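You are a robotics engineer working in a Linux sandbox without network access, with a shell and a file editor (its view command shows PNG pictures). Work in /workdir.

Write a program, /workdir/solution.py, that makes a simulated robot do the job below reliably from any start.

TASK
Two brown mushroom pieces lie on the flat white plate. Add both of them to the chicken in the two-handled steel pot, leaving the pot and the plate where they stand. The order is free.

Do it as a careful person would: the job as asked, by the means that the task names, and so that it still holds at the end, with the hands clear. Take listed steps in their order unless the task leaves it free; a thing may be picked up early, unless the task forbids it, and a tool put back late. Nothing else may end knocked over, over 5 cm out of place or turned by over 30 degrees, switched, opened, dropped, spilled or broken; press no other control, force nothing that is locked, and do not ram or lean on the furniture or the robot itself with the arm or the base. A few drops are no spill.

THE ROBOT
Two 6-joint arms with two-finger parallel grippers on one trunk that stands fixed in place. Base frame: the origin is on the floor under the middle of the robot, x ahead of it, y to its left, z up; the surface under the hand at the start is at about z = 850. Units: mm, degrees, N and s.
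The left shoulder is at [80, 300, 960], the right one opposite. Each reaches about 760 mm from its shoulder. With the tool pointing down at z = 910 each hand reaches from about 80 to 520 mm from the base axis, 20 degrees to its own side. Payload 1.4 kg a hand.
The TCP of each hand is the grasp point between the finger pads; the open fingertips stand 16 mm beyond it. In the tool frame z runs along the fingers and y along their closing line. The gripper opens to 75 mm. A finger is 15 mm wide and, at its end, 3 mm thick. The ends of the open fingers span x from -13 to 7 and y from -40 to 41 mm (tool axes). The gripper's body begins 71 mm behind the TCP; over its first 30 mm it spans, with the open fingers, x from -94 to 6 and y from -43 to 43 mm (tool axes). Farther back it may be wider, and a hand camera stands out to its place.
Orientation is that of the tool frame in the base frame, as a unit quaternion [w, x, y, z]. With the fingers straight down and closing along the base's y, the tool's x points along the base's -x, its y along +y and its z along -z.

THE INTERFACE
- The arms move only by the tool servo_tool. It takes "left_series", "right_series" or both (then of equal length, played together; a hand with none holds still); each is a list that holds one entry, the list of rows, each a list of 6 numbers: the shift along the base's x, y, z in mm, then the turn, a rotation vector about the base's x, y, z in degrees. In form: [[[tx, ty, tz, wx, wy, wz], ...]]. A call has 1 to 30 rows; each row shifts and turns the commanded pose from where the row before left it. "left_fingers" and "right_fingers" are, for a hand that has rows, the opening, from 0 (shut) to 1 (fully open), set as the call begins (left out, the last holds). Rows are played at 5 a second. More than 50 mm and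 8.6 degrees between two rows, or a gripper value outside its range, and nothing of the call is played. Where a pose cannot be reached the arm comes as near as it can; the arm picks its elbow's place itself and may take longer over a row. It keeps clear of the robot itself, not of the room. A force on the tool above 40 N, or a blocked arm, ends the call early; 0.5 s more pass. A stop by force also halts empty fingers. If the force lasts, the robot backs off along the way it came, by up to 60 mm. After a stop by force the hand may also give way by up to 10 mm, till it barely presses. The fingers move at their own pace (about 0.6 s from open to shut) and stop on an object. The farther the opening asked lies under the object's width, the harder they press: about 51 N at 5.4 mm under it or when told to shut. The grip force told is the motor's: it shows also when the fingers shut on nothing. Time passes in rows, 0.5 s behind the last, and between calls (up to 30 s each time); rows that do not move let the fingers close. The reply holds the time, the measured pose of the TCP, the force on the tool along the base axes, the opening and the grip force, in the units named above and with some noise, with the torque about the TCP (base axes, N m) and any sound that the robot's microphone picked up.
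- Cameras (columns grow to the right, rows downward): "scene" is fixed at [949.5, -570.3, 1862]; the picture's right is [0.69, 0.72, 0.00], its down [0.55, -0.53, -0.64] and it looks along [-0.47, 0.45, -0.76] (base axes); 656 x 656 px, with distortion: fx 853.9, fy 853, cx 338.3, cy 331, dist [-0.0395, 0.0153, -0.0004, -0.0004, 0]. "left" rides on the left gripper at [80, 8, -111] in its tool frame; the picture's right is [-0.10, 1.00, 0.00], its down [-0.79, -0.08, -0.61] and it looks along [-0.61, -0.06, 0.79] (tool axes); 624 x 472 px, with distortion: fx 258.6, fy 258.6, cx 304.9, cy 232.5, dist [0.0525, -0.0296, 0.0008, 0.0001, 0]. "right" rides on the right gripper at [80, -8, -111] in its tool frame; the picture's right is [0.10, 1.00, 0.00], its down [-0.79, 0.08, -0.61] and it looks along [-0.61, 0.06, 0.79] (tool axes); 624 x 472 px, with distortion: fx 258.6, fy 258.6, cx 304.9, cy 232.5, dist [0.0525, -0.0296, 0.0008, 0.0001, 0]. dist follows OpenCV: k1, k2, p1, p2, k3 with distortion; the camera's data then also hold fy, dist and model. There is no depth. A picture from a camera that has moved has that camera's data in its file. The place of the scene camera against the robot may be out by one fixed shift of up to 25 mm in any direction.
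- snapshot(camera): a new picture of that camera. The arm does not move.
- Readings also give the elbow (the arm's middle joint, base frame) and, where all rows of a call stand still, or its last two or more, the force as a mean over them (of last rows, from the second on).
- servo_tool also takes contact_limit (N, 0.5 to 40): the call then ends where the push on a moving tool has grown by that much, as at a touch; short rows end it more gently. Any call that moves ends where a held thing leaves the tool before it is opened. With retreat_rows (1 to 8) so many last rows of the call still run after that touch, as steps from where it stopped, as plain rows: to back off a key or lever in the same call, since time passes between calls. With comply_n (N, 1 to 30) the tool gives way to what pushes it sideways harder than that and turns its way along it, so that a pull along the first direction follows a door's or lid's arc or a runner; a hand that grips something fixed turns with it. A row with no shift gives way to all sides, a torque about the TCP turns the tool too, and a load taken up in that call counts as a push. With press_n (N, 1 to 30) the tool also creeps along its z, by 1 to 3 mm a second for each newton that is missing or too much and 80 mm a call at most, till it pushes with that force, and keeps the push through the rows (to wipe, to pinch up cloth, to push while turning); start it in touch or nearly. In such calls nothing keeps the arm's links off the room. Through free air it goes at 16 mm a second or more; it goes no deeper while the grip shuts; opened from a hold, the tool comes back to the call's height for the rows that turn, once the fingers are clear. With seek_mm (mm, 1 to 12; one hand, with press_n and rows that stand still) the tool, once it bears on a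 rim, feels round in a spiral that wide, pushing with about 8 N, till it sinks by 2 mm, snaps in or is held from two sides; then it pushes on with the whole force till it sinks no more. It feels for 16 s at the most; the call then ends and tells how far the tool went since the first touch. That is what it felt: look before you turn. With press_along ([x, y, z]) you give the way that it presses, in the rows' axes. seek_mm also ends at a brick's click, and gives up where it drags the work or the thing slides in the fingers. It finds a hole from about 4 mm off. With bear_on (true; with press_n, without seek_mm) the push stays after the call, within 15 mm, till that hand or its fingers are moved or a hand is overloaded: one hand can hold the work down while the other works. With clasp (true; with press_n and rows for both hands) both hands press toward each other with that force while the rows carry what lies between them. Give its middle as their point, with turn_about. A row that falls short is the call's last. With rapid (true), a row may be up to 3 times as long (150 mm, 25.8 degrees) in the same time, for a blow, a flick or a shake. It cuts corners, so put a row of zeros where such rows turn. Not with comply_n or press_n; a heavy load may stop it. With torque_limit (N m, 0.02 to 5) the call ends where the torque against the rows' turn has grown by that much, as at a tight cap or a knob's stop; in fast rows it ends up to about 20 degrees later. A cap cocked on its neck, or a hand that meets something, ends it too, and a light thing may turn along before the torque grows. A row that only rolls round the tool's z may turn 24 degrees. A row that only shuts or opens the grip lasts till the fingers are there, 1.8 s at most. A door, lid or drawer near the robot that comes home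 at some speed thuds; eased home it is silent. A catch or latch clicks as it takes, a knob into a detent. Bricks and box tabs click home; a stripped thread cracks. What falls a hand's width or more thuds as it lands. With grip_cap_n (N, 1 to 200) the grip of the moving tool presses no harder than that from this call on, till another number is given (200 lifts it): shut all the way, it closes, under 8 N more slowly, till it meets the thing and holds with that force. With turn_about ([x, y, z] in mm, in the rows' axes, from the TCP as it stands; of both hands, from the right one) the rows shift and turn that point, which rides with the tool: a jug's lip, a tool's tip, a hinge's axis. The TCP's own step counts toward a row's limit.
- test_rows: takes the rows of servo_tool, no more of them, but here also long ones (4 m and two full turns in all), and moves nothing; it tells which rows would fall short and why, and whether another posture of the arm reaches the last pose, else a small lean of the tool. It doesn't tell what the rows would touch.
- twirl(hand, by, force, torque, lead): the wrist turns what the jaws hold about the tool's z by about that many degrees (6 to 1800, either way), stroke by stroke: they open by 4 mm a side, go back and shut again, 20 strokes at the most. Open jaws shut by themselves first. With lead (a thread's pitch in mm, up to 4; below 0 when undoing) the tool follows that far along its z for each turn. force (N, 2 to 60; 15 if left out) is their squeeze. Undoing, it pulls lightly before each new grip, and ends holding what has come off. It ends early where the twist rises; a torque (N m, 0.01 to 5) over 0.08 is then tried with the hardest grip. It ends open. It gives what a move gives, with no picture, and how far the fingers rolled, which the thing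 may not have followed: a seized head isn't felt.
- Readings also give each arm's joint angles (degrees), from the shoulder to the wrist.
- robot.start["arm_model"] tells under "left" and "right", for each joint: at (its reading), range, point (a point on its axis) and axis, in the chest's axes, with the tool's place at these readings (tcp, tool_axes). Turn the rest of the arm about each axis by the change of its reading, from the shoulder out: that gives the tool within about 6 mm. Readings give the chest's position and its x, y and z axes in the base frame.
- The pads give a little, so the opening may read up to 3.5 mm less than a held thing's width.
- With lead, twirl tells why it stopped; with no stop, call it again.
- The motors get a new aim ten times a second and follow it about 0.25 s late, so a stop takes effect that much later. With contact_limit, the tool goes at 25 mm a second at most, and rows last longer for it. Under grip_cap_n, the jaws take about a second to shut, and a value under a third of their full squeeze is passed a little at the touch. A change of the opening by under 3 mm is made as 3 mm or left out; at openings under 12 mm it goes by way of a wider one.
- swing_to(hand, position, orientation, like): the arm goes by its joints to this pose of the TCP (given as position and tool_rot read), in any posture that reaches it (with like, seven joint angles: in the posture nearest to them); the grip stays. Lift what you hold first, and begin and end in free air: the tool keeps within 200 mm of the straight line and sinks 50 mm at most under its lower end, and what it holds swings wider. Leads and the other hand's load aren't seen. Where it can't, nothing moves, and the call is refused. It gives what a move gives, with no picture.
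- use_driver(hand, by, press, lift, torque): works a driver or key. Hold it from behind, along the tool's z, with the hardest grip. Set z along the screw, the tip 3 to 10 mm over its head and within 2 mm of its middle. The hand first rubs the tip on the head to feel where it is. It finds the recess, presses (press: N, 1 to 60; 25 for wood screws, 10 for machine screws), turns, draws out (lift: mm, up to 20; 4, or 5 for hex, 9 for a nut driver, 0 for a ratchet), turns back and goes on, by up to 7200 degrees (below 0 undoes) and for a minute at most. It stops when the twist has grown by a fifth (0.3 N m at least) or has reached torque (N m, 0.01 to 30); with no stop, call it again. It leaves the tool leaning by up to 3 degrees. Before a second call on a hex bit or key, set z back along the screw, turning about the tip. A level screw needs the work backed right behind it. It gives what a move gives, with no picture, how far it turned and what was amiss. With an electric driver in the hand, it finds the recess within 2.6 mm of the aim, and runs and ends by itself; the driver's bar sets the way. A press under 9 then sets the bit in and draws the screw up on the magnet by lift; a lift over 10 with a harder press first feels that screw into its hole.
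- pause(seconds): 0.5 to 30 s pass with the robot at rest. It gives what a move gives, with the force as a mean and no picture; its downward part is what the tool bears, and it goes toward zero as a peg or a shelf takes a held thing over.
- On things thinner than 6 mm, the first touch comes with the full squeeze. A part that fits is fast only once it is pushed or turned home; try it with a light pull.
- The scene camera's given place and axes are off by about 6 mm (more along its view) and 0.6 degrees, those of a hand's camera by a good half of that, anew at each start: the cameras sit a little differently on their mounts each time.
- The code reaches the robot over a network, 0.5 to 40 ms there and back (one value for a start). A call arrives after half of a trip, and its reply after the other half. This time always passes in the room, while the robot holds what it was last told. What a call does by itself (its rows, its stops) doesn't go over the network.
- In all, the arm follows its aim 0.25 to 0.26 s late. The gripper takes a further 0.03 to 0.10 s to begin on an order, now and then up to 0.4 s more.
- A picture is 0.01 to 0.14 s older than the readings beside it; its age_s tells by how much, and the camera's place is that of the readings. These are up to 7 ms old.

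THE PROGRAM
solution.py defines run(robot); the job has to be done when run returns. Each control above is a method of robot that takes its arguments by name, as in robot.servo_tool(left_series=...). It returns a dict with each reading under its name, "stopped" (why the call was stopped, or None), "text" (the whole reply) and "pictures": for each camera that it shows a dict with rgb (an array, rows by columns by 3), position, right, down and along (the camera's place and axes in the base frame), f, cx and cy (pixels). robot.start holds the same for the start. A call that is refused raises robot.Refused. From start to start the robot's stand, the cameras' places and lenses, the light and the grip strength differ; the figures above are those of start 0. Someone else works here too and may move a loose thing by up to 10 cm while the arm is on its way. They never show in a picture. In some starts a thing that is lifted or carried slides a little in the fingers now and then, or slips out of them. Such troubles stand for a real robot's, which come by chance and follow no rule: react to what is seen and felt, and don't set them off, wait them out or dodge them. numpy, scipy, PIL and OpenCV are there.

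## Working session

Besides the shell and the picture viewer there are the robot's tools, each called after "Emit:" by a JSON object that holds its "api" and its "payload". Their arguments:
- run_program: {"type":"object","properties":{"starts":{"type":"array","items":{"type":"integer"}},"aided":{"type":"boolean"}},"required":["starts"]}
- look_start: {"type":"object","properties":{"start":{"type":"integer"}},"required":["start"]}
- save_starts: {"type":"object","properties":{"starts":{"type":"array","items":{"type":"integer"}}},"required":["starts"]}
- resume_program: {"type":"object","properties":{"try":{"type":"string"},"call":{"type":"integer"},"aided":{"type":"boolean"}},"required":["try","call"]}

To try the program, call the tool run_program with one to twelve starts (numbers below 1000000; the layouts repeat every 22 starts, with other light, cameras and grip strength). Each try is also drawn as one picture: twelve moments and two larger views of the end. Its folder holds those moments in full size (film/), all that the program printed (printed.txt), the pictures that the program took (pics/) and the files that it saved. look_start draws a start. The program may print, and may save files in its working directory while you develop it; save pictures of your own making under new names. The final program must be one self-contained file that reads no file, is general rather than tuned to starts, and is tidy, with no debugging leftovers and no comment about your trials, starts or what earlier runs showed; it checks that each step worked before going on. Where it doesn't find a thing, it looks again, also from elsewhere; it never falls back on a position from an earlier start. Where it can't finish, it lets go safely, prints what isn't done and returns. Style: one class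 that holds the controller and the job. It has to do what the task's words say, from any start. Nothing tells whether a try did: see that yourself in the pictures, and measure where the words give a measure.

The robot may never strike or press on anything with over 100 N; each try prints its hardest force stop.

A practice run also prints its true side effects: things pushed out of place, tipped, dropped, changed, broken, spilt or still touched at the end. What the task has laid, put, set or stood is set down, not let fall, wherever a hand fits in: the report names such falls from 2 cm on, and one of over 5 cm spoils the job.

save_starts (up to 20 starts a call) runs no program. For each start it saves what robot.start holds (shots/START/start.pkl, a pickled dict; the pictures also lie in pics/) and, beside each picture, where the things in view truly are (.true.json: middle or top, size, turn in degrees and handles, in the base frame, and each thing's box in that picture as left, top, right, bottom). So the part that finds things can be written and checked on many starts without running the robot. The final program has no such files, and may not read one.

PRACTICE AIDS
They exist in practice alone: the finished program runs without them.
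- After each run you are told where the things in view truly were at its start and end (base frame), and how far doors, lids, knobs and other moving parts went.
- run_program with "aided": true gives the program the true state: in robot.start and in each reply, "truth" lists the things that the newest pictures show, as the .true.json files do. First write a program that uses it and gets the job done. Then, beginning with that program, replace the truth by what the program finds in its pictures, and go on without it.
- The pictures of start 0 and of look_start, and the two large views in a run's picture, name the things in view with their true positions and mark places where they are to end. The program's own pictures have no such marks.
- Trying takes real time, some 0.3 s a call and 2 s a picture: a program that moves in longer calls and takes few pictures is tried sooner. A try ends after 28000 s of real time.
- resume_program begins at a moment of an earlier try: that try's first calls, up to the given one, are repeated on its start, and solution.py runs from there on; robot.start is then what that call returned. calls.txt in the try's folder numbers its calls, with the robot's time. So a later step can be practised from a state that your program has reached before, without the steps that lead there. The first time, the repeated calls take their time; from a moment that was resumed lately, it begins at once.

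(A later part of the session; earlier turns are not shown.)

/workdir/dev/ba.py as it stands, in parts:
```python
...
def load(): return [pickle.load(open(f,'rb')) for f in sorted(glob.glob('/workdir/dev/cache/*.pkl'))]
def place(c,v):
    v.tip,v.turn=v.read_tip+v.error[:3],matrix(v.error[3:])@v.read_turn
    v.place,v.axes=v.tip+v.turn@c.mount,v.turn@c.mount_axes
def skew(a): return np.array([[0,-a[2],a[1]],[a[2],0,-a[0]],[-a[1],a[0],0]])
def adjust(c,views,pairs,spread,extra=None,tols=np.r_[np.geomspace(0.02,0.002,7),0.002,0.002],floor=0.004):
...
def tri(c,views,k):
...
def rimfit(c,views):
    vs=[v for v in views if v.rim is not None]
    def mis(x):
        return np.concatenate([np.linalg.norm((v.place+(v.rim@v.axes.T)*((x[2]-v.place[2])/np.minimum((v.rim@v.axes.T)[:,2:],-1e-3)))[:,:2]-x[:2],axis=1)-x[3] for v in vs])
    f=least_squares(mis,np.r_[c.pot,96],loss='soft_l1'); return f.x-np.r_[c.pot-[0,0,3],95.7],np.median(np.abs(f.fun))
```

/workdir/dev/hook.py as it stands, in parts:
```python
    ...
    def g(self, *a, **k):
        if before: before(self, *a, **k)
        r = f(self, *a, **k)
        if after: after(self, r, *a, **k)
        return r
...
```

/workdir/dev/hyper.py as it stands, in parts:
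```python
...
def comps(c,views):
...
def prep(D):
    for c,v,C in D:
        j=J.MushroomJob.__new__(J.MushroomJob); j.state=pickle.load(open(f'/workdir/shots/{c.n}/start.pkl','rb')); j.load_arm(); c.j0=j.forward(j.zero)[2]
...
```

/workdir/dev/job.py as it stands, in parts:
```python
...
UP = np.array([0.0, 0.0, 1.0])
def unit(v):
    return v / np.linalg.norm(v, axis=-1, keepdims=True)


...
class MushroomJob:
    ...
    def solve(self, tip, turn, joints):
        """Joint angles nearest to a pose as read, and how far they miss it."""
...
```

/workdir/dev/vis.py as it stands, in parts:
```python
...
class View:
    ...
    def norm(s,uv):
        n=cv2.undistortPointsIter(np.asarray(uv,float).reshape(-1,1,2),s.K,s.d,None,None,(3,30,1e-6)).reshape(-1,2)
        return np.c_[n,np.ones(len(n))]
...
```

```bash
cd /workdir; cat > dev/evalp.py <<'E'
import sys; sys.path.insert(0,'/workdir/dev')
from ba import *
from hyper import comps,prep
import copy
D=pickle.load(open('/tmp/anch.pkl','rb')); prep(D)
def old(c,views):
    k=comps(c,views); return 16*k['shift']+9*k['gt']+.64*k['nt']+2.3**2*k['turn']+k['gr']*.97**2+1.7**2*k['nr']+1.43**2*k['handturn']
def new(sig=(2,3,3,3,2,4.5),tip=4,gt=3,gr=.35,nt=.9,nr=1.3,shift=0,camturn=.3,handshift=1):
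    def f(c,views):
        k=comps(c,views); Jq=np.vstack([v.jac for v in views])
        S=np.linalg.inv(np.diag(np.radians(sig)**-2.)+c.j0[:3].T@c.j0[:3]/tip**2)
        return Jq@S@Jq.T+gt**2*k['gt']+gr**2*k['gr']+nt**2*k['nt']+nr**2*k['nr']+shift**2*k['shift']+camturn**2*k['camturn']+handshift**2*k['handshift']
    return f
def ev(prior,verbose=False,floor=0.004):
    rows=[]
    for c,A,C in D:
        n=c.pinches[0]; views=copy.deepcopy(A[:n])
        for v in views: v.error=np.zeros(6)
        first=7 if c.n!=10 else 7
        adjust(c,views[:first],[p for p in c.pairs if p[1]<first],prior(c,views[:first]),floor=floor)
        rim,mis=rimfit(c,views[:first]); e7=(views[6].error-A[6].error)[:3]
        for v in views[first:]: v.error=views[first-1].error.copy()
        for _ in range(2): adjust(c,views,[p for p in c.pairs if p[1]<n],prior(c,views),floor=floor)
        k=np.argmin([np.linalg.norm((A[n-1].tip+30*A[n-1].turn[:,2]-m)[:2]) for m in c.ms])
        est=tri(c,views,k); tr=tri(c,A[:n],k); v,a=views[-1],A[n-1]
        rel=a.turn@(v.turn.T@(est-v.tip)-a.turn.T@(tr-a.tip))
        rows.append(np.r_[est-tr,rel,rim[:3]-e7,rim[3],mis,np.degrees(np.linalg.norm(v.error[3:]-a.error[3:]))])
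        if verbose: print(c.n,'abs',est-tr,'rel',rel,'rim-rel',rim[:3]-e7,rim[3].round(1),'mis',mis.round(2),'rot',rows[-1][-1].round(1))
    r=np.array(rows); print('rms',np.sqrt((r**2).mean(0)),'\nmax',np.abs(r).max(0),flush=True)
if __name__=='__main__':
    ev(old,True); ev(new(),True)
E
OMP_NUM_THREADS=2 timeout 560 python3 dev/evalp.py
```

```text
1 abs [ 0.4  0.9 -0.8] rel [0.1 1.6 0.3] rim-rel [ 1.8  4.  -2.2] 0.9 mis 1.19 rot 1.9
2 abs [-1.8 -7.2 -0.4] rel [-0.4  2.1  1.2] rim-rel [-1.4  7.7 -5. ] -0.2 mis 1.79 rot 1.9
3 abs [-1.  -0.8 -1.7] rel [ 0.7  2.8 -2.2] rim-rel [ 0.8 -0.5 -1.1] 0.2 mis 0.73 rot 0.7
5 abs [-6.4 -3.4 -1.4] rel [ 0.4  2.  -2.3] rim-rel [ 1.4 -3.7  0. ] 0.5 mis 0.75 rot 0.5
6 abs [ 0.1  0.2 -1. ] rel [0.6 4.8 0.1] rim-rel [ 1.1  2.8 -3.4] 0.4 mis 0.93 rot 2.0
10 abs [ 7.8 28.7  5.4] rel [  1.1  14.2 -10.3] rim-rel [ 6.7 -0.   2.2] 4.6 mis 1.87 rot 1.9
12 abs [ 0.6 22.3  9.3] rel [ 0.6  9.6 -6.9] rim-rel [9.7 2.  3.5] 3.6 mis 1.95 rot 1.8
13 abs [ 0.5  0.7 -1.4] rel [ 0.1  1.1 -0.5] rim-rel [-1.1  1.1  2.1] -0.4 mis 0.74 rot 0.7
15 abs [-6.8  4.   5.8] rel [ 1.2  1.5 -1.6] rim-rel [ 2.7 -3.7  2.4] 1.1 mis 1.0 rot 1.2
16 abs [ 1.2  2.7 -1.4] rel [ 0.8  5.3 -1.6] rim-rel [ 2.4  3.2 -3.8] 1.0 mis 1.19 rot 1.7
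17 abs [ 7.7  7.7 -1.9] rel [ 0.2  2.3 -1.1] rim-rel [1.9 3.1 0.5] 1.1 mis 0.54 rot 1.2
18 abs [1.5 2.  2.6] rel [ 1.   4.  -1.6] rim-rel [1.1 1.1 0.6] 0.2 mis 0.72 rot 1.0
19 abs [-2.6 12.1  1.6] rel [ 0.8  5.1 -2.7] rim-rel [ 7.7  1.2 -0.4] 3.8 mis 1.2 rot 1.1
8 abs [-2.  -9.2 -2.5] rel [-0.7 -0.2  3.2] rim-rel [ 0.3 -0.9 -5.9] -0.9 mis 1.22 rot 2.2
9 abs [-1.9 21.9  7.7] rel [ 0.1  7.5 -5.5] rim-rel [ 5.1 -1.7  2.7] 1.7 mis 1.08 rot 2.1
rms [ 3.9 12.1  4.   0.7  5.6  3.8  4.1  3.1  2.9  1.9  1.2  1.6] 
max [ 7.8 28.7  9.3  1.2 14.2 10.3  9.7  7.7  5.9  4.6  2.   2.2]
1 abs [ 2.9 -1.6 -3.2] rel [ 0.3  2.  -1.4] rim-rel [ 1.3  0.3 -2.6] 0.7 mis 1.23 rot 0.7
2 abs [ 7.2 -3.   4.3] rel [ 1.4  4.6 -1.9] rim-rel [-0.9  1.6 -7.2] -0.6 mis 1.88 rot 1.1
3 abs [0.5 2.5 0.4] rel [ 1.5  4.9 -4.1] rim-rel [ 0.9  0.6 -1.6] 0.5 mis 1.0 rot 0.6
5 abs [-6.8 -0.6 -1.7] rel [ 0.1  1.  -1. ] rim-rel [ 2.3  1.  -2.5] 1.2 mis 0.92 rot 0.7
6 abs [ 6.7 -1.  -1. ] rel [ 2.1  5.7 -3.8] rim-rel [ 1.9 -2.6 -5. ] 0.3 mis 1.11 rot 1.0
10 abs [-1.8  7.6 -6.5] rel [ 0.4  7.5 -4.8] rim-rel [ 2. -3.  1.] 2.3 mis 1.3 rot 1.6
12 abs [-4.4  7.8 -0.7] rel [ 0.6  6.2 -4.4] rim-rel [6.9 0.5 2.1] 2.6 mis 1.21 rot 0.8
13 abs [ 3.5  0.1 -1.1] rel [ 0.4  2.8 -1.9] rim-rel [-2.1 -0.8  1. ] -1.0 mis 0.65 rot 0.6
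15 abs [-16.1   8.6  -1.8] rel [ 0.2  2.8 -1.6] rim-rel [ 3.   3.4 -0.2] 1.5 mis 0.84 rot 1.7
16 abs [2.9 4.  0.4] rel [ 0.8  5.4 -1.8] rim-rel [ 1.5  2.  -5.3] 0.4 mis 1.45 rot 1.5
17 abs [13.4  4.3  1.7] rel [ 0.8  4.7 -2.5] rim-rel [ 2.7 -3.  -1. ] 1.1 mis 0.49 rot 1.2
18 abs [2.3 2.3 0.7] rel [ 1.3  5.6 -3.2] rim-rel [ 0.4 -0.5 -1.5] -0.1 mis 0.83 rot 0.4
19 abs [-7.4  8.7 -1.8] rel [ 0.5  2.4 -0.9] rim-rel [ 1.9  2.3 -0.2] 1.2 mis 0.88 rot 0.9
8 abs [ 9.2 -4.8  5.7] rel [-0.1  2.7 -1.6] rim-rel [-1.4 -4.2 -9.1] -1.7 mis 2.0 rot 1.6
9 abs [-4.7  8.3 -0.3] rel [ 0.1  5.  -3.7] rim-rel [ 6.6 -1.2  3.7] 2.3 mis 1.54 rot 0.7
rms [7.3 5.3 2.8 0.9 4.6 2.9 3.  2.2 3.9 1.4 1.2 1.1] 
max [16.1  8.7  6.5  2.1  7.5  4.8  6.9  4.2  9.1  2.6  2.   1.7]
```

```bash
cd /workdir; cat > /tmp/e.py <<'E'
import sys; sys.path.insert(0,'/workdir/dev')
from evalp import *
for name,p,fl in (('base fl.002',new(),0.002),('gt1.5',new(gt=1.5,gr=.2),0.004),('gt1.5 nt.5',new(gt=1.5,gr=.2,nt=.5),0.004),('gt1 nt.3 nr2',new(gt=1,gr=.2,nt=.3,nr=2),0.004),('gt1.5 fl.008',new(gt=1.5,gr=.2),0.008),('hs3',new(gt=1.5,gr=.2,handshift=3,camturn=.5),0.004)):
    print(name); ev(p,floor=fl)
E
OMP_NUM_THREADS=2 timeout 560 python3 /tmp/e.py
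```

```text
base fl.002
rms [7.6 4.4 3.2 0.9 4.3 2.5 2.7 2.1 4.  1.3 1.2 1.1] 
max [17.1  7.6  6.8  2.2  7.1  4.2  6.4  3.7  9.3  2.3  1.9  1.7]
gt1.5
rms [8.1 5.  3.4 1.1 4.4 2.9 3.  2.2 3.6 1.4 1.2 1.2] 
max [16.5  9.1  8.3  2.4  6.4  4.7  6.3  4.5  8.1  2.9  2.   2. ]
gt1.5 nt.5
rms [8.3 4.5 3.3 1.1 4.2 3.  3.7 2.3 3.8 1.7 1.2 1.2] 
max [17.3  8.3 10.   2.1  6.3  4.5  7.3  5.2  7.7  4.5  1.9  1.9]
gt1 nt.3 nr2
rms [8.1 4.4 3.  1.7 3.5 3.  4.9 3.  3.5 2.2 1.1 1.3] 
max [18.   7.5  8.3  5.2  5.9  4.8 10.5  6.5  7.3  6.3  1.8  2.2]
gt1.5 fl.008
rms [7.  6.5 3.  1.8 4.1 3.1 3.9 2.2 4.2 2.  1.4 1.3] 
max [15.5 11.2  9.5  6.   7.9  6.   8.5  4.9  9.5  5.6  2.3  2.4]
hs3
rms [8.  5.  3.4 1.1 4.7 3.2 4.3 2.2 3.8 2.  1.2 1.2] 
max [16.1  9.   9.2  2.3  7.2  5.3 10.7  4.1  8.6  4.3  1.9  1.9]
```

```bash
cd /workdir; cat > dev/ba2.py <<'E'
from ba import *
def crossing(v): return np.cross(np.eye(3),v[...,None,:])   # matrix of v x .
def hosts(views,pairs):
    H={}
    for i,j,ra,rb in pairs: H.setdefault(j,[]).append((i,ra,rb))
    out=[]
    for j,L in H.items():
        own,inv=np.unique(np.vstack([rb for _,_,rb in L]),axis=0,return_inverse=True); inv=inv.ravel()
        obs=np.zeros((len(own),len(L),3)); k=0
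        for m,(i,ra,rb) in enumerate(L): obs[inv[k:k+len(ra)],m]=ra; k+=len(ra)
        out.append((j,[i for i,_,_ in L],own,obs))
    return out
def adjust2(c,views,pairs,spread,extra=None,tols=np.r_[np.geomspace(0.02,0.002,7),0.002,0.002],floor=0.004):
    prior=np.linalg.inv(spread); n=len(views); H=hosts(views,pairs)
    for v in views: place(c,v)
    for tol in tols:
        e=np.concatenate([v.error for v in views]); N,g=prior.copy(),prior@e; inl=0
        for j,I,own,obs in H:
            v=views[j]; O=[views[i] for i in I]; m=len(I)
            d=own@v.axes.T; o=np.einsum('mab,fmb->fma',np.array([w.axes for w in O]),obs); base=v.place-np.array([w.place for w in O])
            by_near=np.cross(o,base); far=np.cross(o,d[:,None])
            w=np.ones(obs.shape[:2])
            for _ in range(3):
                stiff=np.einsum('fm,fma,fma->f',w,by_near,by_near)+1e-6
                near=np.clip(-np.einsum('fm,fma,fma->f',w,by_near,far)/stiff,0,1/60)
                p=d[:,None]+near[:,None,None]*base; r=np.cross(o,p); s=(p**2).sum(2)
                w=1/(1+(r**2).sum(2)/s/tol**2/2)**2/s
            inl+=((w*s>0.44)&obs.any(2)).sum()
            stiff=np.einsum('fm,fma,fma->f',w,by_near,by_near)+1e-6
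            X=crossing(o); sh=near[:,None,None,None]*X
            Jm=np.zeros((*r.shape,m+1,6))
            Jm[...,m,:]=np.concatenate([sh,-X@crossing(d)[:,None]-sh@crossing(v.place-v.tip)],-1)
            oth=np.concatenate([-sh,crossing(p)@X+sh@crossing(np.array([u.place-u.tip for u in O]))],-1)
            for k in range(m): Jm[:,k,:,k]=oth[:,k]
            Jm=Jm.reshape(*r.shape,-1)
            Jm-=by_near[...,None]*(np.einsum('fm,fma,fmak->fk',w,by_near,Jm)/stiff[:,None])[:,None,None]
            W=(Jm*w[...,None,None]).reshape(-1,6*m+6).T/max(tol,floor)**2/2
            ix=(6*np.r_[I,j][:,None]+np.arange(6)).ravel(); N[np.ix_(ix,ix)]+=W@Jm.reshape(-1,6*m+6); g[ix]+=W@r.ravel()
        if extra: extra(N,g,tol)
        for v,x in zip(views,(e-np.linalg.solve(N,g)).reshape(n,6)): v.error=x; place(c,v)
    return inl,N
E
cat > /tmp/e.py <<'E'
import sys,time; sys.path.insert(0,'/workdir/dev')
import evalp,ba2
from evalp import *
a=np.array([1,2,3.]); assert np.allclose(ba2.crossing(a),skew(a))
evalp.adjust=ba2.adjust2
t=time.time(); ev(new(gt=1.5,gr=.25),True); print(time.time()-t)
ev(new(gt=1.5,gr=.25),floor=0.002)
ev(new(),floor=0.002)
E
OMP_NUM_THREADS=2 timeout 560 python3 /tmp/e.py
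```

```text
1 abs [ 3.1 -1.4 -3.7] rel [ 0.7  2.5 -2. ] rim-rel [ 1.2 -0.  -2.4] 0.6 mis 1.15 rot 0.7
2 abs [ 9.1 -2.1  2.6] rel [ 1.8  5.2 -2.9] rim-rel [-2.   1.6 -6.8] -1.1 mis 1.85 rot 0.9
3 abs [-0.4  1.8 -0.5] rel [ 1.1  4.5 -3.5] rim-rel [ 0.9  0.8 -1.5] 0.5 mis 0.97 rot 0.7
5 abs [-5.5 -0.5 -0.1] rel [ 0.9  2.9 -2.5] rim-rel [ 2.5  1.2 -2.5] 1.3 mis 0.86 rot 0.9
6 abs [ 8.3 -0.1 -1. ] rel [ 2.5  6.4 -4.3] rim-rel [ 1.2 -3.3 -4.3] -0.0 mis 1.04 rot 0.9
10 abs [-4.7  6.8 -5.5] rel [ 1.7  4.6 -3.3] rim-rel [ 2.2 -3.8  0.4] 2.4 mis 1.37 rot 2.0
12 abs [-5.4  7.1 -2.9] rel [ 0.9  6.6 -4.8] rim-rel [6.6 0.4 1.8] 2.5 mis 1.11 rot 1.3
13 abs [ 4.2  0.4 -1.2] rel [ 0.4  2.3 -1.5] rim-rel [-1.9 -0.7  1.1] -0.8 mis 0.63 rot 0.6
15 abs [-16.8   8.4  -2.6] rel [ 0.1  2.5 -1.2] rim-rel [ 2.8  3.3 -0.1] 1.4 mis 0.76 rot 1.8
16 abs [ 2.9  2.9 -0.4] rel [ 0.6  4.4 -1.3] rim-rel [ 1.2  2.1 -5.3] 0.3 mis 1.43 rot 1.4
17 abs [13.4  4.2  0.4] rel [ 0.6  4.2 -2.2] rim-rel [ 2.6 -3.2 -1.2] 1.1 mis 0.53 rot 1.1
18 abs [1.2 0.7 0.1] rel [ 1.1  3.7 -2.3] rim-rel [ 0.9 -0.5 -1.4] 0.3 mis 0.85 rot 0.7
19 abs [-8.3  7.9 -2.3] rel [ 0.8  2.2 -0.4] rim-rel [ 1.8  2.5 -0.3] 1.2 mis 0.9 rot 0.8
8 abs [11.3 -4.1  6.4] rel [-0.2  3.3 -2.5] rim-rel [-2.  -4.2 -8.3] -1.9 mis 1.98 rot 1.7
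9 abs [-5.8  7.2  0.1] rel [ 0.2  4.1 -3. ] rim-rel [ 5.8 -1.   2.9] 2.0 mis 1.23 rot 1.0
rms [8.  4.7 2.8 1.1 4.2 2.8 2.9 2.3 3.6 1.4 1.2 1.2] 
max [16.8  8.4  6.4  2.5  6.6  4.8  6.6  4.2  8.3  2.5  2.   2. ]
7.4505205154418945
rms [8.4 3.9 3.2 1.  4.1 2.4 2.6 2.3 3.5 1.3 1.1 1.1] 
max [17.6  6.6  6.7  2.4  6.3  4.5  5.5  3.8  8.   2.4  1.8  1.9]
rms [7.6 3.8 2.8 1.  4.2 2.3 2.7 2.2 3.8 1.3 1.2 1.1] 
max [17.1  7.4  5.4  2.6  6.1  4.4  5.8  3.7  8.9  2.4  1.9  1.7]
```

```bash
cd /workdir; cat > /tmp/f.py <<'E'
import sys,time; sys.path.insert(0,'/workdir/dev')
from evalp import *
def warp(r,x):
    f=r[:,:2]/r[:,2:]; f=f*(1+x[0]+x[1]*(f**2).sum(1,keepdims=True))+x[2:4]
    return unit(np.c_[f,np.ones(len(f))])
def cost(views,pairs):
    t=0;n=0
    for i,j,ra,rb in pairs:
        a,b=views[i],views[j]; ra,rb=ra@a.axes.T,rb@b.axes.T; base=unit(b.place-a.place)
        g=np.cross(ra,rb)@base/np.sqrt((np.cross(base,ra)**2+np.cross(base,rb)**2).sum(1)+1e-3)
        t+=(1-1/(1+(g/0.002)**2)).sum(); n+=len(g)
    return t/n
for c,A,C in D:
    if c.n not in (2,8,12,13,17,16): continue
    n=7; res=[]
    for x in ([0,0,0,0],[.02,0,0,0],[-.02,0,0,0],[0,.01,0,0],[0,-.01,0,0],[0,0,.02,0],[0,0,-.02,0],[0,0,0,.02],[0,0,0,-.02]):
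        x=np.array(x); views=copy.deepcopy(A[:n]); pairs=[(i,j,warp(a,x),warp(b,x)) for i,j,a,b in c.pairs if j<n]
        for v in views:
            if v.rim is not None: v.rim=warp(v.rim,x)
        adjust(c,views,pairs,new()(c,views),floor=0.002)
        res.append(f'{cost(views,pairs):.3f}/{rimfit(c,views)[1]:.2f}')
    print(c.n,*res)
    views=copy.deepcopy(A[:n]); pairs=[p for p in c.pairs if p[1]<n]; print('   anchored cost',round(cost(views,pairs),3)); adjust(c,views,pairs,new()(c,views),floor=0.002)
    x=rimfit(c,views)[0]+np.r_[c.pot-[0,0,3],95.7]
    for v in views:
        if v.rim is None: continue
        d=v.rim@v.axes.T; p=(v.place+d*((x[2]-v.place[2])/d[:,2:]))[:,:2]-x[:2]; r=np.linalg.norm(p,axis=1)-x[3]; a=np.degrees(np.arctan2(p[:,1],p[:,0]))%360//30
        print('    ',' '.join(f'{np.median(r[a==k]):5.1f}' if (a==k).sum()>2 else '    .' for k in range(12)))
E
OMP_NUM_THREADS=2 timeout 560 python3 /tmp/f.py
```

```text
2 0.291/1.88 0.300/1.98 0.296/1.86 0.298/1.86 0.295/1.98 0.305/1.99 0.301/1.70 0.297/1.68 0.294/2.05
   anchored cost 0.291
      -4.6  -0.2   2.9   1.6  -1.3  -4.8  -3.9  -0.8   1.9  -2.6  -3.2  -5.7
      -3.2  -1.8   2.4   3.3   1.0  -2.4  -2.1  -0.1   2.3  -0.2  -0.5  -2.9
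      -1.6   1.2   2.6   3.6   1.9  -0.3  -0.5   0.8   3.1   3.1   1.4  -0.6
       0.3   1.7   3.4   3.7   1.9   0.5  -0.0   1.0   2.6   3.3   2.5   0.0
      -4.2  -0.2   2.6   1.9  -0.0  -2.7  -1.5   0.2   2.8  -0.1  -1.2  -3.3
      -1.6   0.3   2.4   1.5  -0.5  -1.9  -0.1   2.1   2.9   0.8  -1.7  -3.7
      -4.5   0.1   2.3   0.9  -0.9  -3.3  -1.8   0.8   1.9  -0.5  -2.1  -4.5
12 0.315/1.31 0.321/1.02 0.314/1.52 0.318/1.52 0.317/1.15 0.320/0.82 0.324/1.64 0.318/1.32 0.316/1.15
   anchored cost 0.317
      -0.7     .  -3.3  -3.1  -1.9   2.4   5.5     .     .     .     .     .
       3.0   2.3  -0.3  -1.6  -1.1   0.1   1.8   1.1  -0.9  -2.4  -0.7   1.8
       2.4   2.2   0.6  -0.5  -1.2  -0.3   0.6   0.8     .  -1.8  -1.6  -0.2
       0.3   0.5   0.3  -0.5  -1.0  -0.9   0.1   0.3     .     .  -2.8  -2.1
       3.2   1.6   0.1  -2.0  -1.1   1.3   1.9   0.9  -1.2  -2.0  -0.5   2.4
       1.5   0.5  -1.4  -2.2  -1.0   1.2   1.4   0.3  -1.6  -1.2  -0.3   2.2
       4.3   1.8  -0.1  -2.2  -1.0   1.5   2.1   0.8  -1.1  -1.9   0.5   3.3
13 0.278/0.65 0.293/0.53 0.281/0.78 0.283/0.70 0.290/0.64 0.293/0.86 0.293/0.60 0.282/0.78 0.286/0.56
   anchored cost 0.278
      -0.3   0.1   2.0   1.8   0.5  -1.2  -1.3  -0.8  -0.1     .     .  -1.6
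      -0.7   0.1  -0.1   0.8   0.4  -0.6  -0.8   0.1   0.8  -0.9  -0.4  -0.5
      -0.1   0.6  -0.4   0.7   0.5  -0.1  -0.3   0.6   0.9   0.2   0.5  -0.6
       0.1   1.2   1.6   0.0  -0.3  -0.6  -0.6   0.3   0.5   0.8   0.8  -0.3
      -0.8  -0.2   0.4  -0.2  -0.2  -0.7  -0.5   0.8   1.2  -0.5   0.3  -0.4
      -0.8   0.6   0.8   0.5  -0.0  -0.1   0.7   1.1   0.8  -0.6  -2.1  -1.7
      -3.6  -0.2   0.7  -0.0  -0.6  -0.9  -0.2   0.9   0.7  -0.7  -0.6  -1.3
16 0.296/1.43 0.306/1.56 0.300/1.33 0.302/1.38 0.301/1.64 0.308/1.81 0.312/1.17 0.303/1.31 0.300/1.69
   anchored cost 0.302
      -2.4  -1.8   1.3   1.2  -3.3  -4.4  -2.0  -0.0   1.3  -3.5  -1.7  -2.3
      -0.6   0.5   1.4   1.3  -0.4  -1.7  -1.5   0.6   1.9  -0.7  -0.8  -1.5
      -0.0   2.6   2.1   3.5   2.5   0.1   0.3   1.2   2.1   1.9   0.3  -1.0
       0.3   2.6   3.6   4.4   1.8   0.0  -0.2   1.5   1.7   2.3   1.5  -0.1
      -1.4   0.2   1.6   0.9  -1.3  -2.5  -0.9   0.6   1.8  -1.1  -1.1  -2.0
      -0.9   1.3   1.2   0.0  -1.5  -1.8  -0.0   1.4   1.3  -0.5  -2.5  -2.4
      -3.4   1.5   2.1  -0.5  -2.0  -2.9  -1.2   1.0   1.3  -1.5  -2.3  -2.3
17 0.273/0.50 0.283/0.56 0.274/0.52 0.275/0.45 0.281/0.69 0.283/0.73 0.287/0.54 0.277/0.47 0.276/0.69
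   anchored cost 0.275
      -3.5  -1.3  -0.0  -0.8  -1.0  -1.6  -1.2  -0.4  -0.1  -2.5  -1.3  -2.1
      -0.4  -0.9   0.0   0.2   0.3  -0.2  -0.3   0.0   0.2  -1.5  -0.3  -0.4
       0.6   0.3  -0.4   1.0   0.9   0.4   0.3   0.4   0.4   0.3   0.4  -0.1
       0.5   1.1   1.9   0.9   0.5   0.1  -0.1   0.4   0.3   0.6   0.7   0.1
      -0.7   0.2   0.7  -0.0  -0.1  -0.5  -0.2   0.5   0.3  -0.5   0.1   0.0
      -0.8  -0.1   0.4   0.2  -0.3   0.1   0.5   0.7   0.7  -0.5  -2.4  -1.2
      -1.6   0.4   0.4  -0.2  -0.4  -1.1  -0.3   0.3  -0.5  -0.7  -0.1  -0.6
8 0.304/1.89 0.310/1.91 0.306/1.93 0.308/1.74 0.305/2.05 0.318/2.21 0.316/1.62 0.311/1.72 0.305/2.06
   anchored cost 0.304
      -6.7  -7.4   1.6   2.6   0.2  -3.5  -4.4  -2.0   0.8  -0.7  -2.1  -4.7
      -4.3  -2.6  -0.8   3.4   2.0  -1.9  -2.8  -1.3   2.0   0.4   0.6  -2.2
      -2.3  -0.7   1.2   3.4   3.3   1.0  -0.7  -0.5   1.6   2.8   1.9  -1.0
      -0.2   1.0   3.1   3.8   3.2   1.6  -0.2   0.5   1.6   3.5   3.1   0.7
      -4.4  -3.6   2.0   2.9   1.2  -2.0  -2.3  -1.3   2.1   1.4   0.4  -2.6
      -3.6  -0.3   2.4   3.2   1.1  -0.8  -0.8   1.4   3.3   2.2  -0.8  -3.6
      -6.4  -1.6   1.9   2.7   0.7  -2.4  -2.7  -0.6   1.8   1.3   0.2  -3.7
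```

```bash
cd /workdir; cat > /tmp/g.py <<'E'
import sys,time; sys.path.insert(0,'/workdir/dev')
import evalp,ba
from evalp import *
def mk(sig):
  def adj(c,views,pairs,spread,floor=0.004):
    def extra(N,g,tol):
        vs=[(i,v) for i,v in enumerate(views[:7]) if v.rim is not None and i>0]
        x=rimfit(c,[v for _,v in vs])[0]+np.r_[c.pot-[0,0,3],95.7]
        Js=[];rs=[]
        for i,v in vs:
            d=v.rim[::3]@v.axes.T; p=v.place+d*((x[2]-v.place[2])/d[:,2:]); out=unit((p-x[:3])*[1,1,0]); r=((p-x[:3])*out).sum(1)-x[3]
            nrm=out-UP*((out*d).sum(1)/d[:,2])[:,None]
            Jm=np.zeros((len(r),len(g)+4)); Jm[:,6*i:6*i+6]=np.c_[nrm,np.cross(p-v.tip,nrm)]; Jm[:,-4:]=-np.c_[nrm,np.ones(len(r))]
            Js.append(Jm); rs.append(r)
        Jm,r=np.vstack(Js),np.concatenate(rs); w=1/(1+(r/(1+200*tol))**2)/sig**2
        H=Jm.T*w@Jm; b=Jm.T*w@r; K=np.linalg.solve(H[-4:,-4:],H[-4:,:-4])
        N+=H[:-4,:-4]-H[:-4,-4:]@K; g+=b[:-4]-K.T@b[-4:]
    return ba.adjust(c,views,pairs,spread,extra,floor=floor)
  return adj
evalp.adjust=mk(3); ev(new(gt=2,gr=.3),True,floor=0.003)
evalp.adjust=mk(1.5); ev(new(gt=2,gr=.3),floor=0.003)
evalp.adjust=ba.adjust; ev(new(gt=2,gr=.3),floor=0.003)
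E
OMP_NUM_THREADS=2 timeout 560 python3 /tmp/g.py
```

```text
1 abs [ 5.5 -0.7 -1.1] rel [ 0.9  2.8 -2.4] rim-rel [ 2.4 -2.1  0.6] 0.9 mis 0.46 rot 0.4
2 abs [ 8.6 -3.6  3.4] rel [ 1.1  3.2 -1.7] rim-rel [ 2.7  0.1 -0.9] 1.0 mis 0.45 rot 0.8
3 abs [ 0.3  1.6 -1.7] rel [ 1.5  4.3 -3.7] rim-rel [ 1.1 -1.4  0.7] 0.1 mis 0.43 rot 0.6
5 abs [-3.5  0.9  0.7] rel [ 0.6  1.8 -1.3] rim-rel [ 3.6 -0.7 -1. ] 1.3 mis 0.39 rot 1.5
6 abs [ 9.4 -0.2  1.4] rel [ 2.4  5.7 -4. ] rim-rel [ 2.5 -2.7 -0.4] 0.7 mis 0.48 rot 0.3
10 abs [-2.   9.  -2.1] rel [ 0.9  7.1 -4.9] rim-rel [-1.2 -6.1  1.5] 0.1 mis 0.37 rot 1.0
12 abs [-5.2  6.8 -1.4] rel [ 0.6  5.9 -4.3] rim-rel [ 1.7 -1.   0.2] 0.7 mis 0.31 rot 1.0
13 abs [ 4.4  0.1 -1.1] rel [ 0.3  2.5 -1.9] rim-rel [-1.7 -1.4  2.4] -0.9 mis 0.46 rot 0.2
15 abs [-16.    7.4  -1.3] rel [ 0.1  1.7 -1.1] rim-rel [0.9 0.8 0.1] 0.2 mis 0.39 rot 1.6
16 abs [ 2.9  2.9 -1.2] rel [ 0.7  4.4 -1.3] rim-rel [ 2.  -0.6 -1.2] 0.3 mis 0.47 rot 1.2
17 abs [11.8  2.7 -3.9] rel [ 0.7  3.8 -2.1] rim-rel [ 1.7 -3.8  0.4] 0.6 mis 0.41 rot 1.0
18 abs [ 1.9  0.4 -0.2] rel [ 1.1  3.3 -2.2] rim-rel [ 0.5 -2.3  0.6] -0.3 mis 0.41 rot 0.4
19 abs [-8.2  7.4 -2.2] rel [ 0.5  1.5 -0.4] rim-rel [ 1.  -0.1  0.7] 0.3 mis 0.38 rot 0.9
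8 abs [10.8 -4.7  4.9] rel [-0.1  2.8 -2.5] rim-rel [ 4.3 -2.9 -1.8] 1.2 mis 0.5 rot 1.0
9 abs [-5.7  6.7 -2.1] rel [ 0.2  4.7 -3.6] rim-rel [-0.2 -2.2  1.9] -0.4 mis 0.32 rot 0.4
rms [7.6 4.7 2.3 1.  4.  2.8 2.1 2.4 1.1 0.7 0.4 0.9] 
max [16.   9.   4.9  2.4  7.1  4.9  4.3  6.1  2.4  1.3  0.5  1.6]
rms [7.5 4.7 2.4 0.8 3.6 2.6 1.4 2.6 1.9 0.7 0.4 0.9] 
max [15.6  9.   4.7  2.1  7.   4.9  3.3  6.1  3.6  1.5  0.5  1.6]
rms [7.9 4.8 3.1 1.  4.4 2.8 2.8 2.2 3.6 1.4 1.2 1.1] 
max [16.8  8.   7.   2.   6.7  4.3  6.3  4.   8.5  2.4  1.9  1.8]
```

```bash
cd /workdir; for d in runs/018_start[135] runs/020_start{8,9,12,13,15,16,17,18,19}; do echo "== $d"; awk '/^  locate/{buf=""; next} /^  look/{buf=""; next} /move/{buf=buf $0 "\n"} /^PINCH/{printf "%s", buf; print; buf=""; p=1; next} /^LOWERED held/{printf "%s",buf; print "  (held)"; buf=""}' $d/log.txt | sed 's/  */ /g; s/\[ /[/g; s/ \]/]/g; s/\] \[[^]]*\] miss/] miss/; s/\] \[[^]]*\] F/] F/; s/ t[0-9.]* move//' | cut -c1-110; done | head -150
```

```text
== runs/018_start1
 [466.9 38.3 857.8] miss [-2.1 -1.4 -0.7] F [-3.3 -3.3 0.7] w 50.9 0.0
PINCH breadth 27.8 w 25.0 f 1.9 off [0. 1.4 -0.8]
 [577.6 -143.4 907.] miss [0.8 -0.7 3.4] F [-1. 0. 1.8] w 25.0 1.5
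 [578.3 -144.1 907.] miss [0.2 -0.2 -1.5] F [0.7 0.5 2.] w 25.0 1.3
 (held)
 [471.5 93.7 860.9] miss [0.6 -0.2 -3.4] F [-4.6 -5.8 -0.1] w 37.8 0.1
PINCH breadth 14.4 w 14.1 f 2.0 off [0.8 2. -3.3]
 [599.7 -212.2 909.5] miss [1.1 -1.5 6.2] F [-0.8 0.6 1.8] w 14.1 1.9
 [600.9 -213.8 909.5] miss [-0.6 0.3 0.1] F [0.1 -0.8 1.2] w 14.1 2.4
 (held)
== runs/018_start3
 [415.8 85.7 856.9] miss [0.1 -0.7 1.7] F [-6.9 -6.9 -1.2] w 52.0 0.0
 [418.2 86.8 856.9] miss [-0.4 0. 2.] F [-0.2 0.1 1.6] w 28.4 0.0
PINCH breadth 28.1 w 23.2 f 4.6 off [2. 1.7 2.4]
 [527.8 -93. 910.2] miss [1.7 -0.1 1.4] F [9.1 3.2 2.3] w 23.0 2.6
 (held)
 [420.2 143.9 857.2] miss [-0.3 -0.8 0.3] F [-5.1 -6.5 0.4] w 39.1 0.0
PINCH breadth 14.8 w 14.6 f 2.5 off [0.7 1.8 0.5]
 [538.8 -143.8 908.2] miss [0.1 0.2 -1.1] F [6.4 2.5 1.8] w 14.6 2.5
 (held)
== runs/018_start5
 [460.7 84.3 856.4] miss [-2. -2.3 0.9] F [-5.4 -5.2 0.5] w 52.0 0.0
PINCH breadth 28.6 w 24.5 f 2.1 off [0.8 3.5 1.]
 [576.6 -92.3 904.5] miss [0. 1. -0.] F [5.4 1.6 2.5] w 24.5 2.3
 (held)
 [463.9 142.5 859.3] miss [1.2 1.3 0.9] F [-5.8 -6.1 -0.2] w 38.8 0.0
PINCH breadth 14.3 w 13.5 f 6.3 off [1.8 3.4 -1.1]
 [597. -159.6 906.6] miss [0.9 -0.2 1.4] F [0.4 0. 0.9] w 13.5 6.1
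 (held)
== runs/020_start8
 [469.3 136.9 854.7] miss [-1.7 0.9 -0.5] F [-5.7 -5.6 -0.8] w 34.3 0.0
PINCH breadth 13.1 risk 0.2 w 14.6 f 2.4 off [0. 2.5 -2.3]
 [574.3 -97.9 898.] miss [4. 0.1 4.6] F [3. 2. 1.9] w 14.6 1.5
 [578.3 -97.8 898.] miss [2.1 0.8 2.9] F [5.9 1.9 3.9] w 15.0 1.7
 [574.3 -97.9 898.] miss [4.5 2. -0.] F [6.9 2.4 3.6] w 14.6 1.8
 (held)
 [464.3 71.6 862.6] miss [-0.4 1.8 -0.6] F [-0.4 -0.7 -0.2] w 51.7 0.1
PINCH breadth 28.9 risk 0.5 w 31.3 f 1.8 off [-0.3 2.4 -4.3]
 [566.8 -108.9 911.3] miss [1.8 0.7 -4.3] F [7. 2.9 2.2] w 30.9 1.9
 (held)
== runs/020_start9
 [418.9 171. 864.1] miss [0.5 -0.3 6.7] F [-2.8 -4.4 1.] w 36.0 0.2
 [419.3 170.7 864.1] miss [0. 0.1 6.5] F [3.6 3.2 6.] w 36.0 0.4
PINCH breadth 13.2 risk 0.1 w 15.4 f 1.8 off [-2.6 1.1 6.1]
 [528.8 -85.9 926.] miss [1.3 -1.4 1.2] F [0. -0.3 1.6] w 15.4 1.4
 (held)
 [421. 103.5 863.2] miss [-0.5 -0.2 4.3] F [-5.2 -6.4 0.9] w 54.9 0.1
 [420.4 103.2 863.2] miss [0.1 0.1 4.2] F [3.2 2.3 5.] w 54.9 0.7
 [420.5 103.3 863.2] miss [-0. 0.2 3.9] F [4.9 5. 8.1] w 54.9 0.4
 [417.5 104.3 863.2] miss [-0. 0.3 3.3] F [-4.8 -5.9 5.2] w 44.4 0.1
 [417.5 104.5 863.2] miss [0.1 0.1 3.2] F [1.8 1.2 9.5] w 44.4 0.3
 [418.5 106.4 863.2] miss [0.1 0.1 3.] F [-0.4 -1.5 7.7] w 40.9 0.7
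PINCH breadth 33.6 risk 1.4 w 35.3 f 1.4 off [-3.4 3.9 2.9]
 [418.7 106.5 868.7] miss [-2.1 -1.1 0.7] F [-1. -0.2 3.] w 52.8 0.1
PINCH breadth 29.6 risk 1.0 w 30.4 f 1.8 off [0.2 3.2 0.3]
 [553. -151.9 919.2] miss [1.7 0.2 -0.8] F [4.5 1.8 0.5] w 30.4 1.9
 (held)
== runs/020_start12
 [421.1 171.4 866.3] miss [2.5 0.3 5.1] F [1.5 0.9 2.6] w 34.0 0.0
 [423.6 171.8 866.3] miss [0.1 0. 4.8] F [5. 3.3 6.4] w 34.0 0.4
 [424.5 172.8 866.3] miss [0. 0.1 4.7] F [4.1 2.5 7.] w 35.0 0.0
 [423.1 174.9 866.3] miss [0.3 0.4 4.4] F [6.2 5.8 9.] w 27.5 1.0
 [422.8 176.6 866.3] miss [0.2 0.3 4.4] F [4. 4. 7.7] w 24.2 0.6
 [421.1 171.4 866.3] miss [2.1 4.8 4.8] F [3.4 3.5 8.7] w 22.4 0.3
 [423.1 176.5 866.3] miss [-0.3 0.5 4.3] F [0.9 0. 9.5] w 20.6 1.5
PINCH breadth 12.9 risk 0.3 w 15.1 f 1.6 off [0.3 5.8 4.]
 [533.5 -78.4 926.9] miss [0.6 0.1 -3.8] F [4.8 3. 1.] w 15.0 1.0
 (held)
 [422.2 106.2 865.4] miss [-1.1 -2. 2.4] F [-4.7 -5.4 0.5] w 56.0 0.3
 [421.1 104.2 865.4] miss [0. 0.1 2.2] F [-1.6 -2.4 3.5] w 56.0 0.0
 [420.5 108.2 865.4] miss [0.2 -0.1 2.4] F [3.3 2.3 6.2] w 42.1 0.3
 [420. 108.8 865.4] miss [0.7 -0.2 2.1] F [2.1 1.9 6.] w 38.3 0.2
 [420. 109.4 865.4] miss [0.8 -0.3 2.] F [-1.8 -0.6 4.8] w 34.6 0.4
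PINCH breadth 32.2 risk 1.1 w 25.7 f 3.3 off [-2.7 4. 1.9]
 [551.9 -152.2 923.7] miss [0.2 0.6 -1.6] F [1.1 0.2 1.7] w 25.6 2.7
 (held)
== runs/020_start13
 [470.5 97.4 857.2] miss [-0.9 -1.9 -0.] F [-9.5 -8.5 -0.2] w 34.5 0.2
PINCH breadth 11.5 risk 0.2 w 13.9 f 2.5 off [-0.6 0.7 0.2]
 [577.5 -144.5 908.6] miss [0.1 -2.2 0.6] F [4.1 0.7 0.1] w 13.9 2.7
 (held)
 [471.9 32.9 857.2] miss [-0.8 0.7 0.4] F [-1.4 -1.2 1.5] w 54.0 0.1
PINCH breadth 32.1 risk 1.3 w 24.8 f 3.7 off [-1.3 2.2 0.6]
 [599.7 -211.7 911.9] miss [-0.3 -0.2 -1.7] F [-9.9 -0.5 -3.4] w 24.8 3.6
 (held)
== runs/020_start15
 [462.2 102.5 864.1] miss [0.9 1.3 3.5] F [-6.5 -6.4 0.3] w 33.5 0.0
 [463.1 103.8 864.1] miss [0.3 0.3 3.7] F [5.4 2.8 4.9] w 33.5 0.2
 [463.4 104.1 864.1] miss [0.1 0. 3.2] F [7.4 3.8 6.9] w 33.7 0.4
PINCH breadth 11.0 risk 0.1 w 14.0 f 4.9 off [-1.5 3.6 3.]
 [572.2 -140.6 914.8] miss [0.3 -1.8 -2.] F [7.4 0.4 0.5] w 13.9 5.9
 (held)
 [464.7 42.4 862.7] miss [-0.5 2.3 3.2] F [0.3 -0.4 0.] w 51.7 0.1
 [464.2 44.8 862.7] miss [0.6 -0.6 1.9] F [5.7 2.8 2.3] w 51.7 0.1
 [465.1 45.4 862.7] miss [0.3 -0.2 2.] F [-2.1 -2.4 0.3] w 34.7 0.0
 [465.5 45.1 862.7] miss [0.2 0.2 1.6] F [2. 1.4 2.] w 30.6 0.0
PINCH breadth 27.7 risk 0.9 w 25.0 f 2.2 off [0.6 2.8 1.4]
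 [599.7 -205.5 915.1] miss [0.8 -4.3 -7.9] F [8.5 0.2 2.9] w 25.0 1.7
 (held)
== runs/020_start16
 [472.1 149.6 857.2] miss [3.5 4.1 3.3] F [2.5 0.9 2.3] w 34.0 0.0
 [475.6 153.8 857.2] miss [0.2 0.3 3.2] F [0.2 0.6 2.7] w 34.0 0.3
 [475.8 154.1 857.2] miss [0.2 0.2 2.9] F [1.5 1.5 3.] w 34.0 0.0
 [472.1 149.6 857.2] miss [3.7 4.5 3.] F [4.7 2.7 4.5] w 34.0 0.1
PINCH breadth 11.2 risk 0.1 w 14.1 f 5.5 off [1. 4.7 2.5]
 [577.3 -94.2 909.6] miss [2.4 0.7 -2.9] F [7.5 2.6 2.6] w 14.1 5.3
 (held)
 [472.2 81.3 857.5] miss [0.3 1. 2.4] F [-6.1 -3.4 -0.1] w 56.6 0.0
 [472.5 82.3 857.5] miss [1.1 1.6 1.4] F [0.1 -1.1 1.9] w 56.6 0.0
PINCH breadth 34.7 risk 1.1 w 24.4 f 3.3 off [1. 3.5 1.1]
 [601.3 -165. 911.1] miss [4.6 0.2 -3.8] F [6.4 2.3 3.] w 24.4 2.8
 (held)
== runs/020_start17
 [478.5 155. 857.] miss [4.6 1.4 3.3] F [1.7 1.1 0.8] w 32.8 0.0
 [483.1 156.4 857.] miss [0. 0.1 2.9] F [2.8 0.4 3.2] w 33.0 0.1
 [483.1 156.5 857.] miss [-0. 0.1 2.8] F [-1.1 -1.8 2.3] w 32.8 0.3
PINCH breadth 11.2 risk 0.1 w 15.1 f 2.3 off [4.6 3.7 2.7]
 [585.8 -86.2 912.5] miss [0.7 -2. -0.2] F [-0.5 0.2 0.2] w 15.1 2.0
 (held)
 [474.2 89.3 860.4] miss [-0.5 -1.5 1.6] F [-5.2 -5.9 -0.5] w 53.6 0.0
PINCH breadth 30.9 risk 1.2 w 27.6 f 4.2 off [2.5 2.4 1.5]
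 [605.4 -159.3 914.5] miss [2.7 1.6 -2.9] F [7.5 1.9 1.8] w 27.3 4.0
 (held)
== runs/020_start18
 [471.6 150.9 859.5] miss [0.7 -0.2 1.8] F [-9.4 -8.5 -1.4] w 35.1 0.1
PINCH breadth 13.3 risk 0.1 w 14.2 f 5.4 off [2.1 -0.8 2.]
 [579.6 -95.3 913.9] miss [0.3 -1.6 -3.4] F [7.9 3.1 2.1] w 14.2 5.3
 (held)
 [473.1 85.1 858.5] miss [-0.9 0.4 0.7] F [-6.1 -4.7 -0.7] w 58.0 0.0
PINCH breadth 34.7 risk 1.7 w 23.8 f 4.3 off [0.3 4.3 0.6]
 [600.8 -162.9 915.] miss [1.1 0.1 -4.4] F [6.9 2.3 2.7] w 23.8 4.7
 (held)
== runs/020_start19
 [467.7 158.7 860.7] miss [2.4 1.2 4.7] F [-6.4 -6.8 -0.6] w 32.9 0.0
 [470.1 160. 860.7] miss [1.1 1.5 4.8] F [-0.3 0. 3.1] w 32.9 0.1
 [471.1 161.4 860.7] miss [1. 1. 4.3] F [2. 0.4 4.7] w 33.2 0.5
 [472.1 162.4 860.7] miss [0.9 1.3 4.2] F [3.3 2.2 6.2] w 32.9 0.2
 [467.7 158.7 860.7] miss [4.9 4.6 4.7] F [5.3 4.9 6.7] w 32.9 0.2
 [467.7 158.7 860.7] miss [4.7 4.3 4.5] F [3.9 3.6 5.8] w 32.9 0.1
 [468.7 164. 860.7] miss [0. 0.1 3.7] F [0.2 1. 5.5] w 19.2 0.1
 [468.7 164.1 860.7] miss [0. 0.2 3.1] F [3.3 1.7 8.] w 19.2 0.7
PINCH breadth 12.5 risk 0.1 w 14.0 f 4.3 off [0.5 7.8 6.4]
 [599.9 -159.6 921.6] miss [0. 0. -0.8] F [6.8 2.1 0.8] w 14.0 4.3
 (held)
 [469.3 91.7 859.2] miss [-1.6 -2.5 3.6] F [-5.5 -5.3 1.4] w 54.9 0.1
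 [467.7 89.2 859.2] miss [0.3 0.2 3.6] F [4.9 2.7 6.] w 54.9 0.1
 [466.9 91.1 859.2] miss [0. 0.4 3.4] F [1.7 1. 5.] w 40.9 0.2
 [467. 91.5 859.2] miss [0.2 -0.2 3.3] F [5.3 3.8 6.1] w 40.9 0.6
 [469.3 94.6 859.2] miss [0.1 0.2 3.3] F [-0.6 -1.4 5.3] w 33.6 0.0
```

```bash
cd /workdir; sed -i '/^evalp.adjust=/d' /tmp/g.py; cat >> /tmp/g.py <<'E'
evalp.adjust=mk(2.5)
for kw in (dict(sig=(1,3,3,3,1.2,4.5),gt=2,gr=.3),dict(sig=(1,3,4,4,1.2,4.5),gt=1.5,gr=.3,tip=3,camturn=0,handshift=0,nr=1.7),dict(sig=(1,3,4,4,1.2,4.5),gt=2,gr=.4,tip=3,camturn=0,handshift=0,nt=.7,nr=1.7),dict(sig=(1,3,4,4,1.2,4.5),gt=1,gr=.3,tip=3,camturn=.3,handshift=0,nt=.6,nr=1.7)):
    print(kw); ev(new(**kw),floor=0.003)
E
OMP_NUM_THREADS=2 timeout 560 python3 /tmp/g.py
```

```text
{'sig': (1, 3, 3, 3, 1.2, 4.5), 'gt': 2, 'gr': 0.3}
rms [6.8 4.7 2.3 0.9 4.  2.8 1.9 2.3 1.2 0.6 0.4 0.9] 
max [12.7 10.1  4.8  2.3  7.1  5.   3.8  5.9  2.6  1.1  0.5  1.4]
{'sig': (1, 3, 4, 4, 1.2, 4.5), 'gt': 1.5, 'gr': 0.3, 'tip': 3, 'camturn': 0, 'handshift': 0, 'nr': 1.7}
rms [7.2 5.3 2.5 1.2 3.9 3.  2.2 2.4 1.1 0.7 0.4 0.9] 
max [14.8 11.   5.6  3.1  6.8  5.4  4.3  6.1  1.9  1.4  0.5  1.6]
{'sig': (1, 3, 4, 4, 1.2, 4.5), 'gt': 2, 'gr': 0.4, 'tip': 3, 'camturn': 0, 'handshift': 0, 'nt': 0.7, 'nr': 1.7}
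rms [6.9 5.1 2.3 1.  4.  3.  2.5 2.5 1.3 0.8 0.4 0.9] 
max [14.6 10.2  4.8  2.9  7.5  5.4  5.4  5.7  2.4  1.6  0.5  1.6]
{'sig': (1, 3, 4, 4, 1.2, 4.5), 'gt': 1, 'gr': 0.3, 'tip': 3, 'camturn': 0.3, 'handshift': 0, 'nt': 0.6, 'nr': 1.7}
rms [7.3 5.1 2.3 1.6 3.3 2.9 2.1 3.  0.9 0.7 0.4 1. ] 
max [15.  10.7  6.6  4.4  6.2  5.1  4.   6.4  2.1  1.4  0.5  1.6]
```

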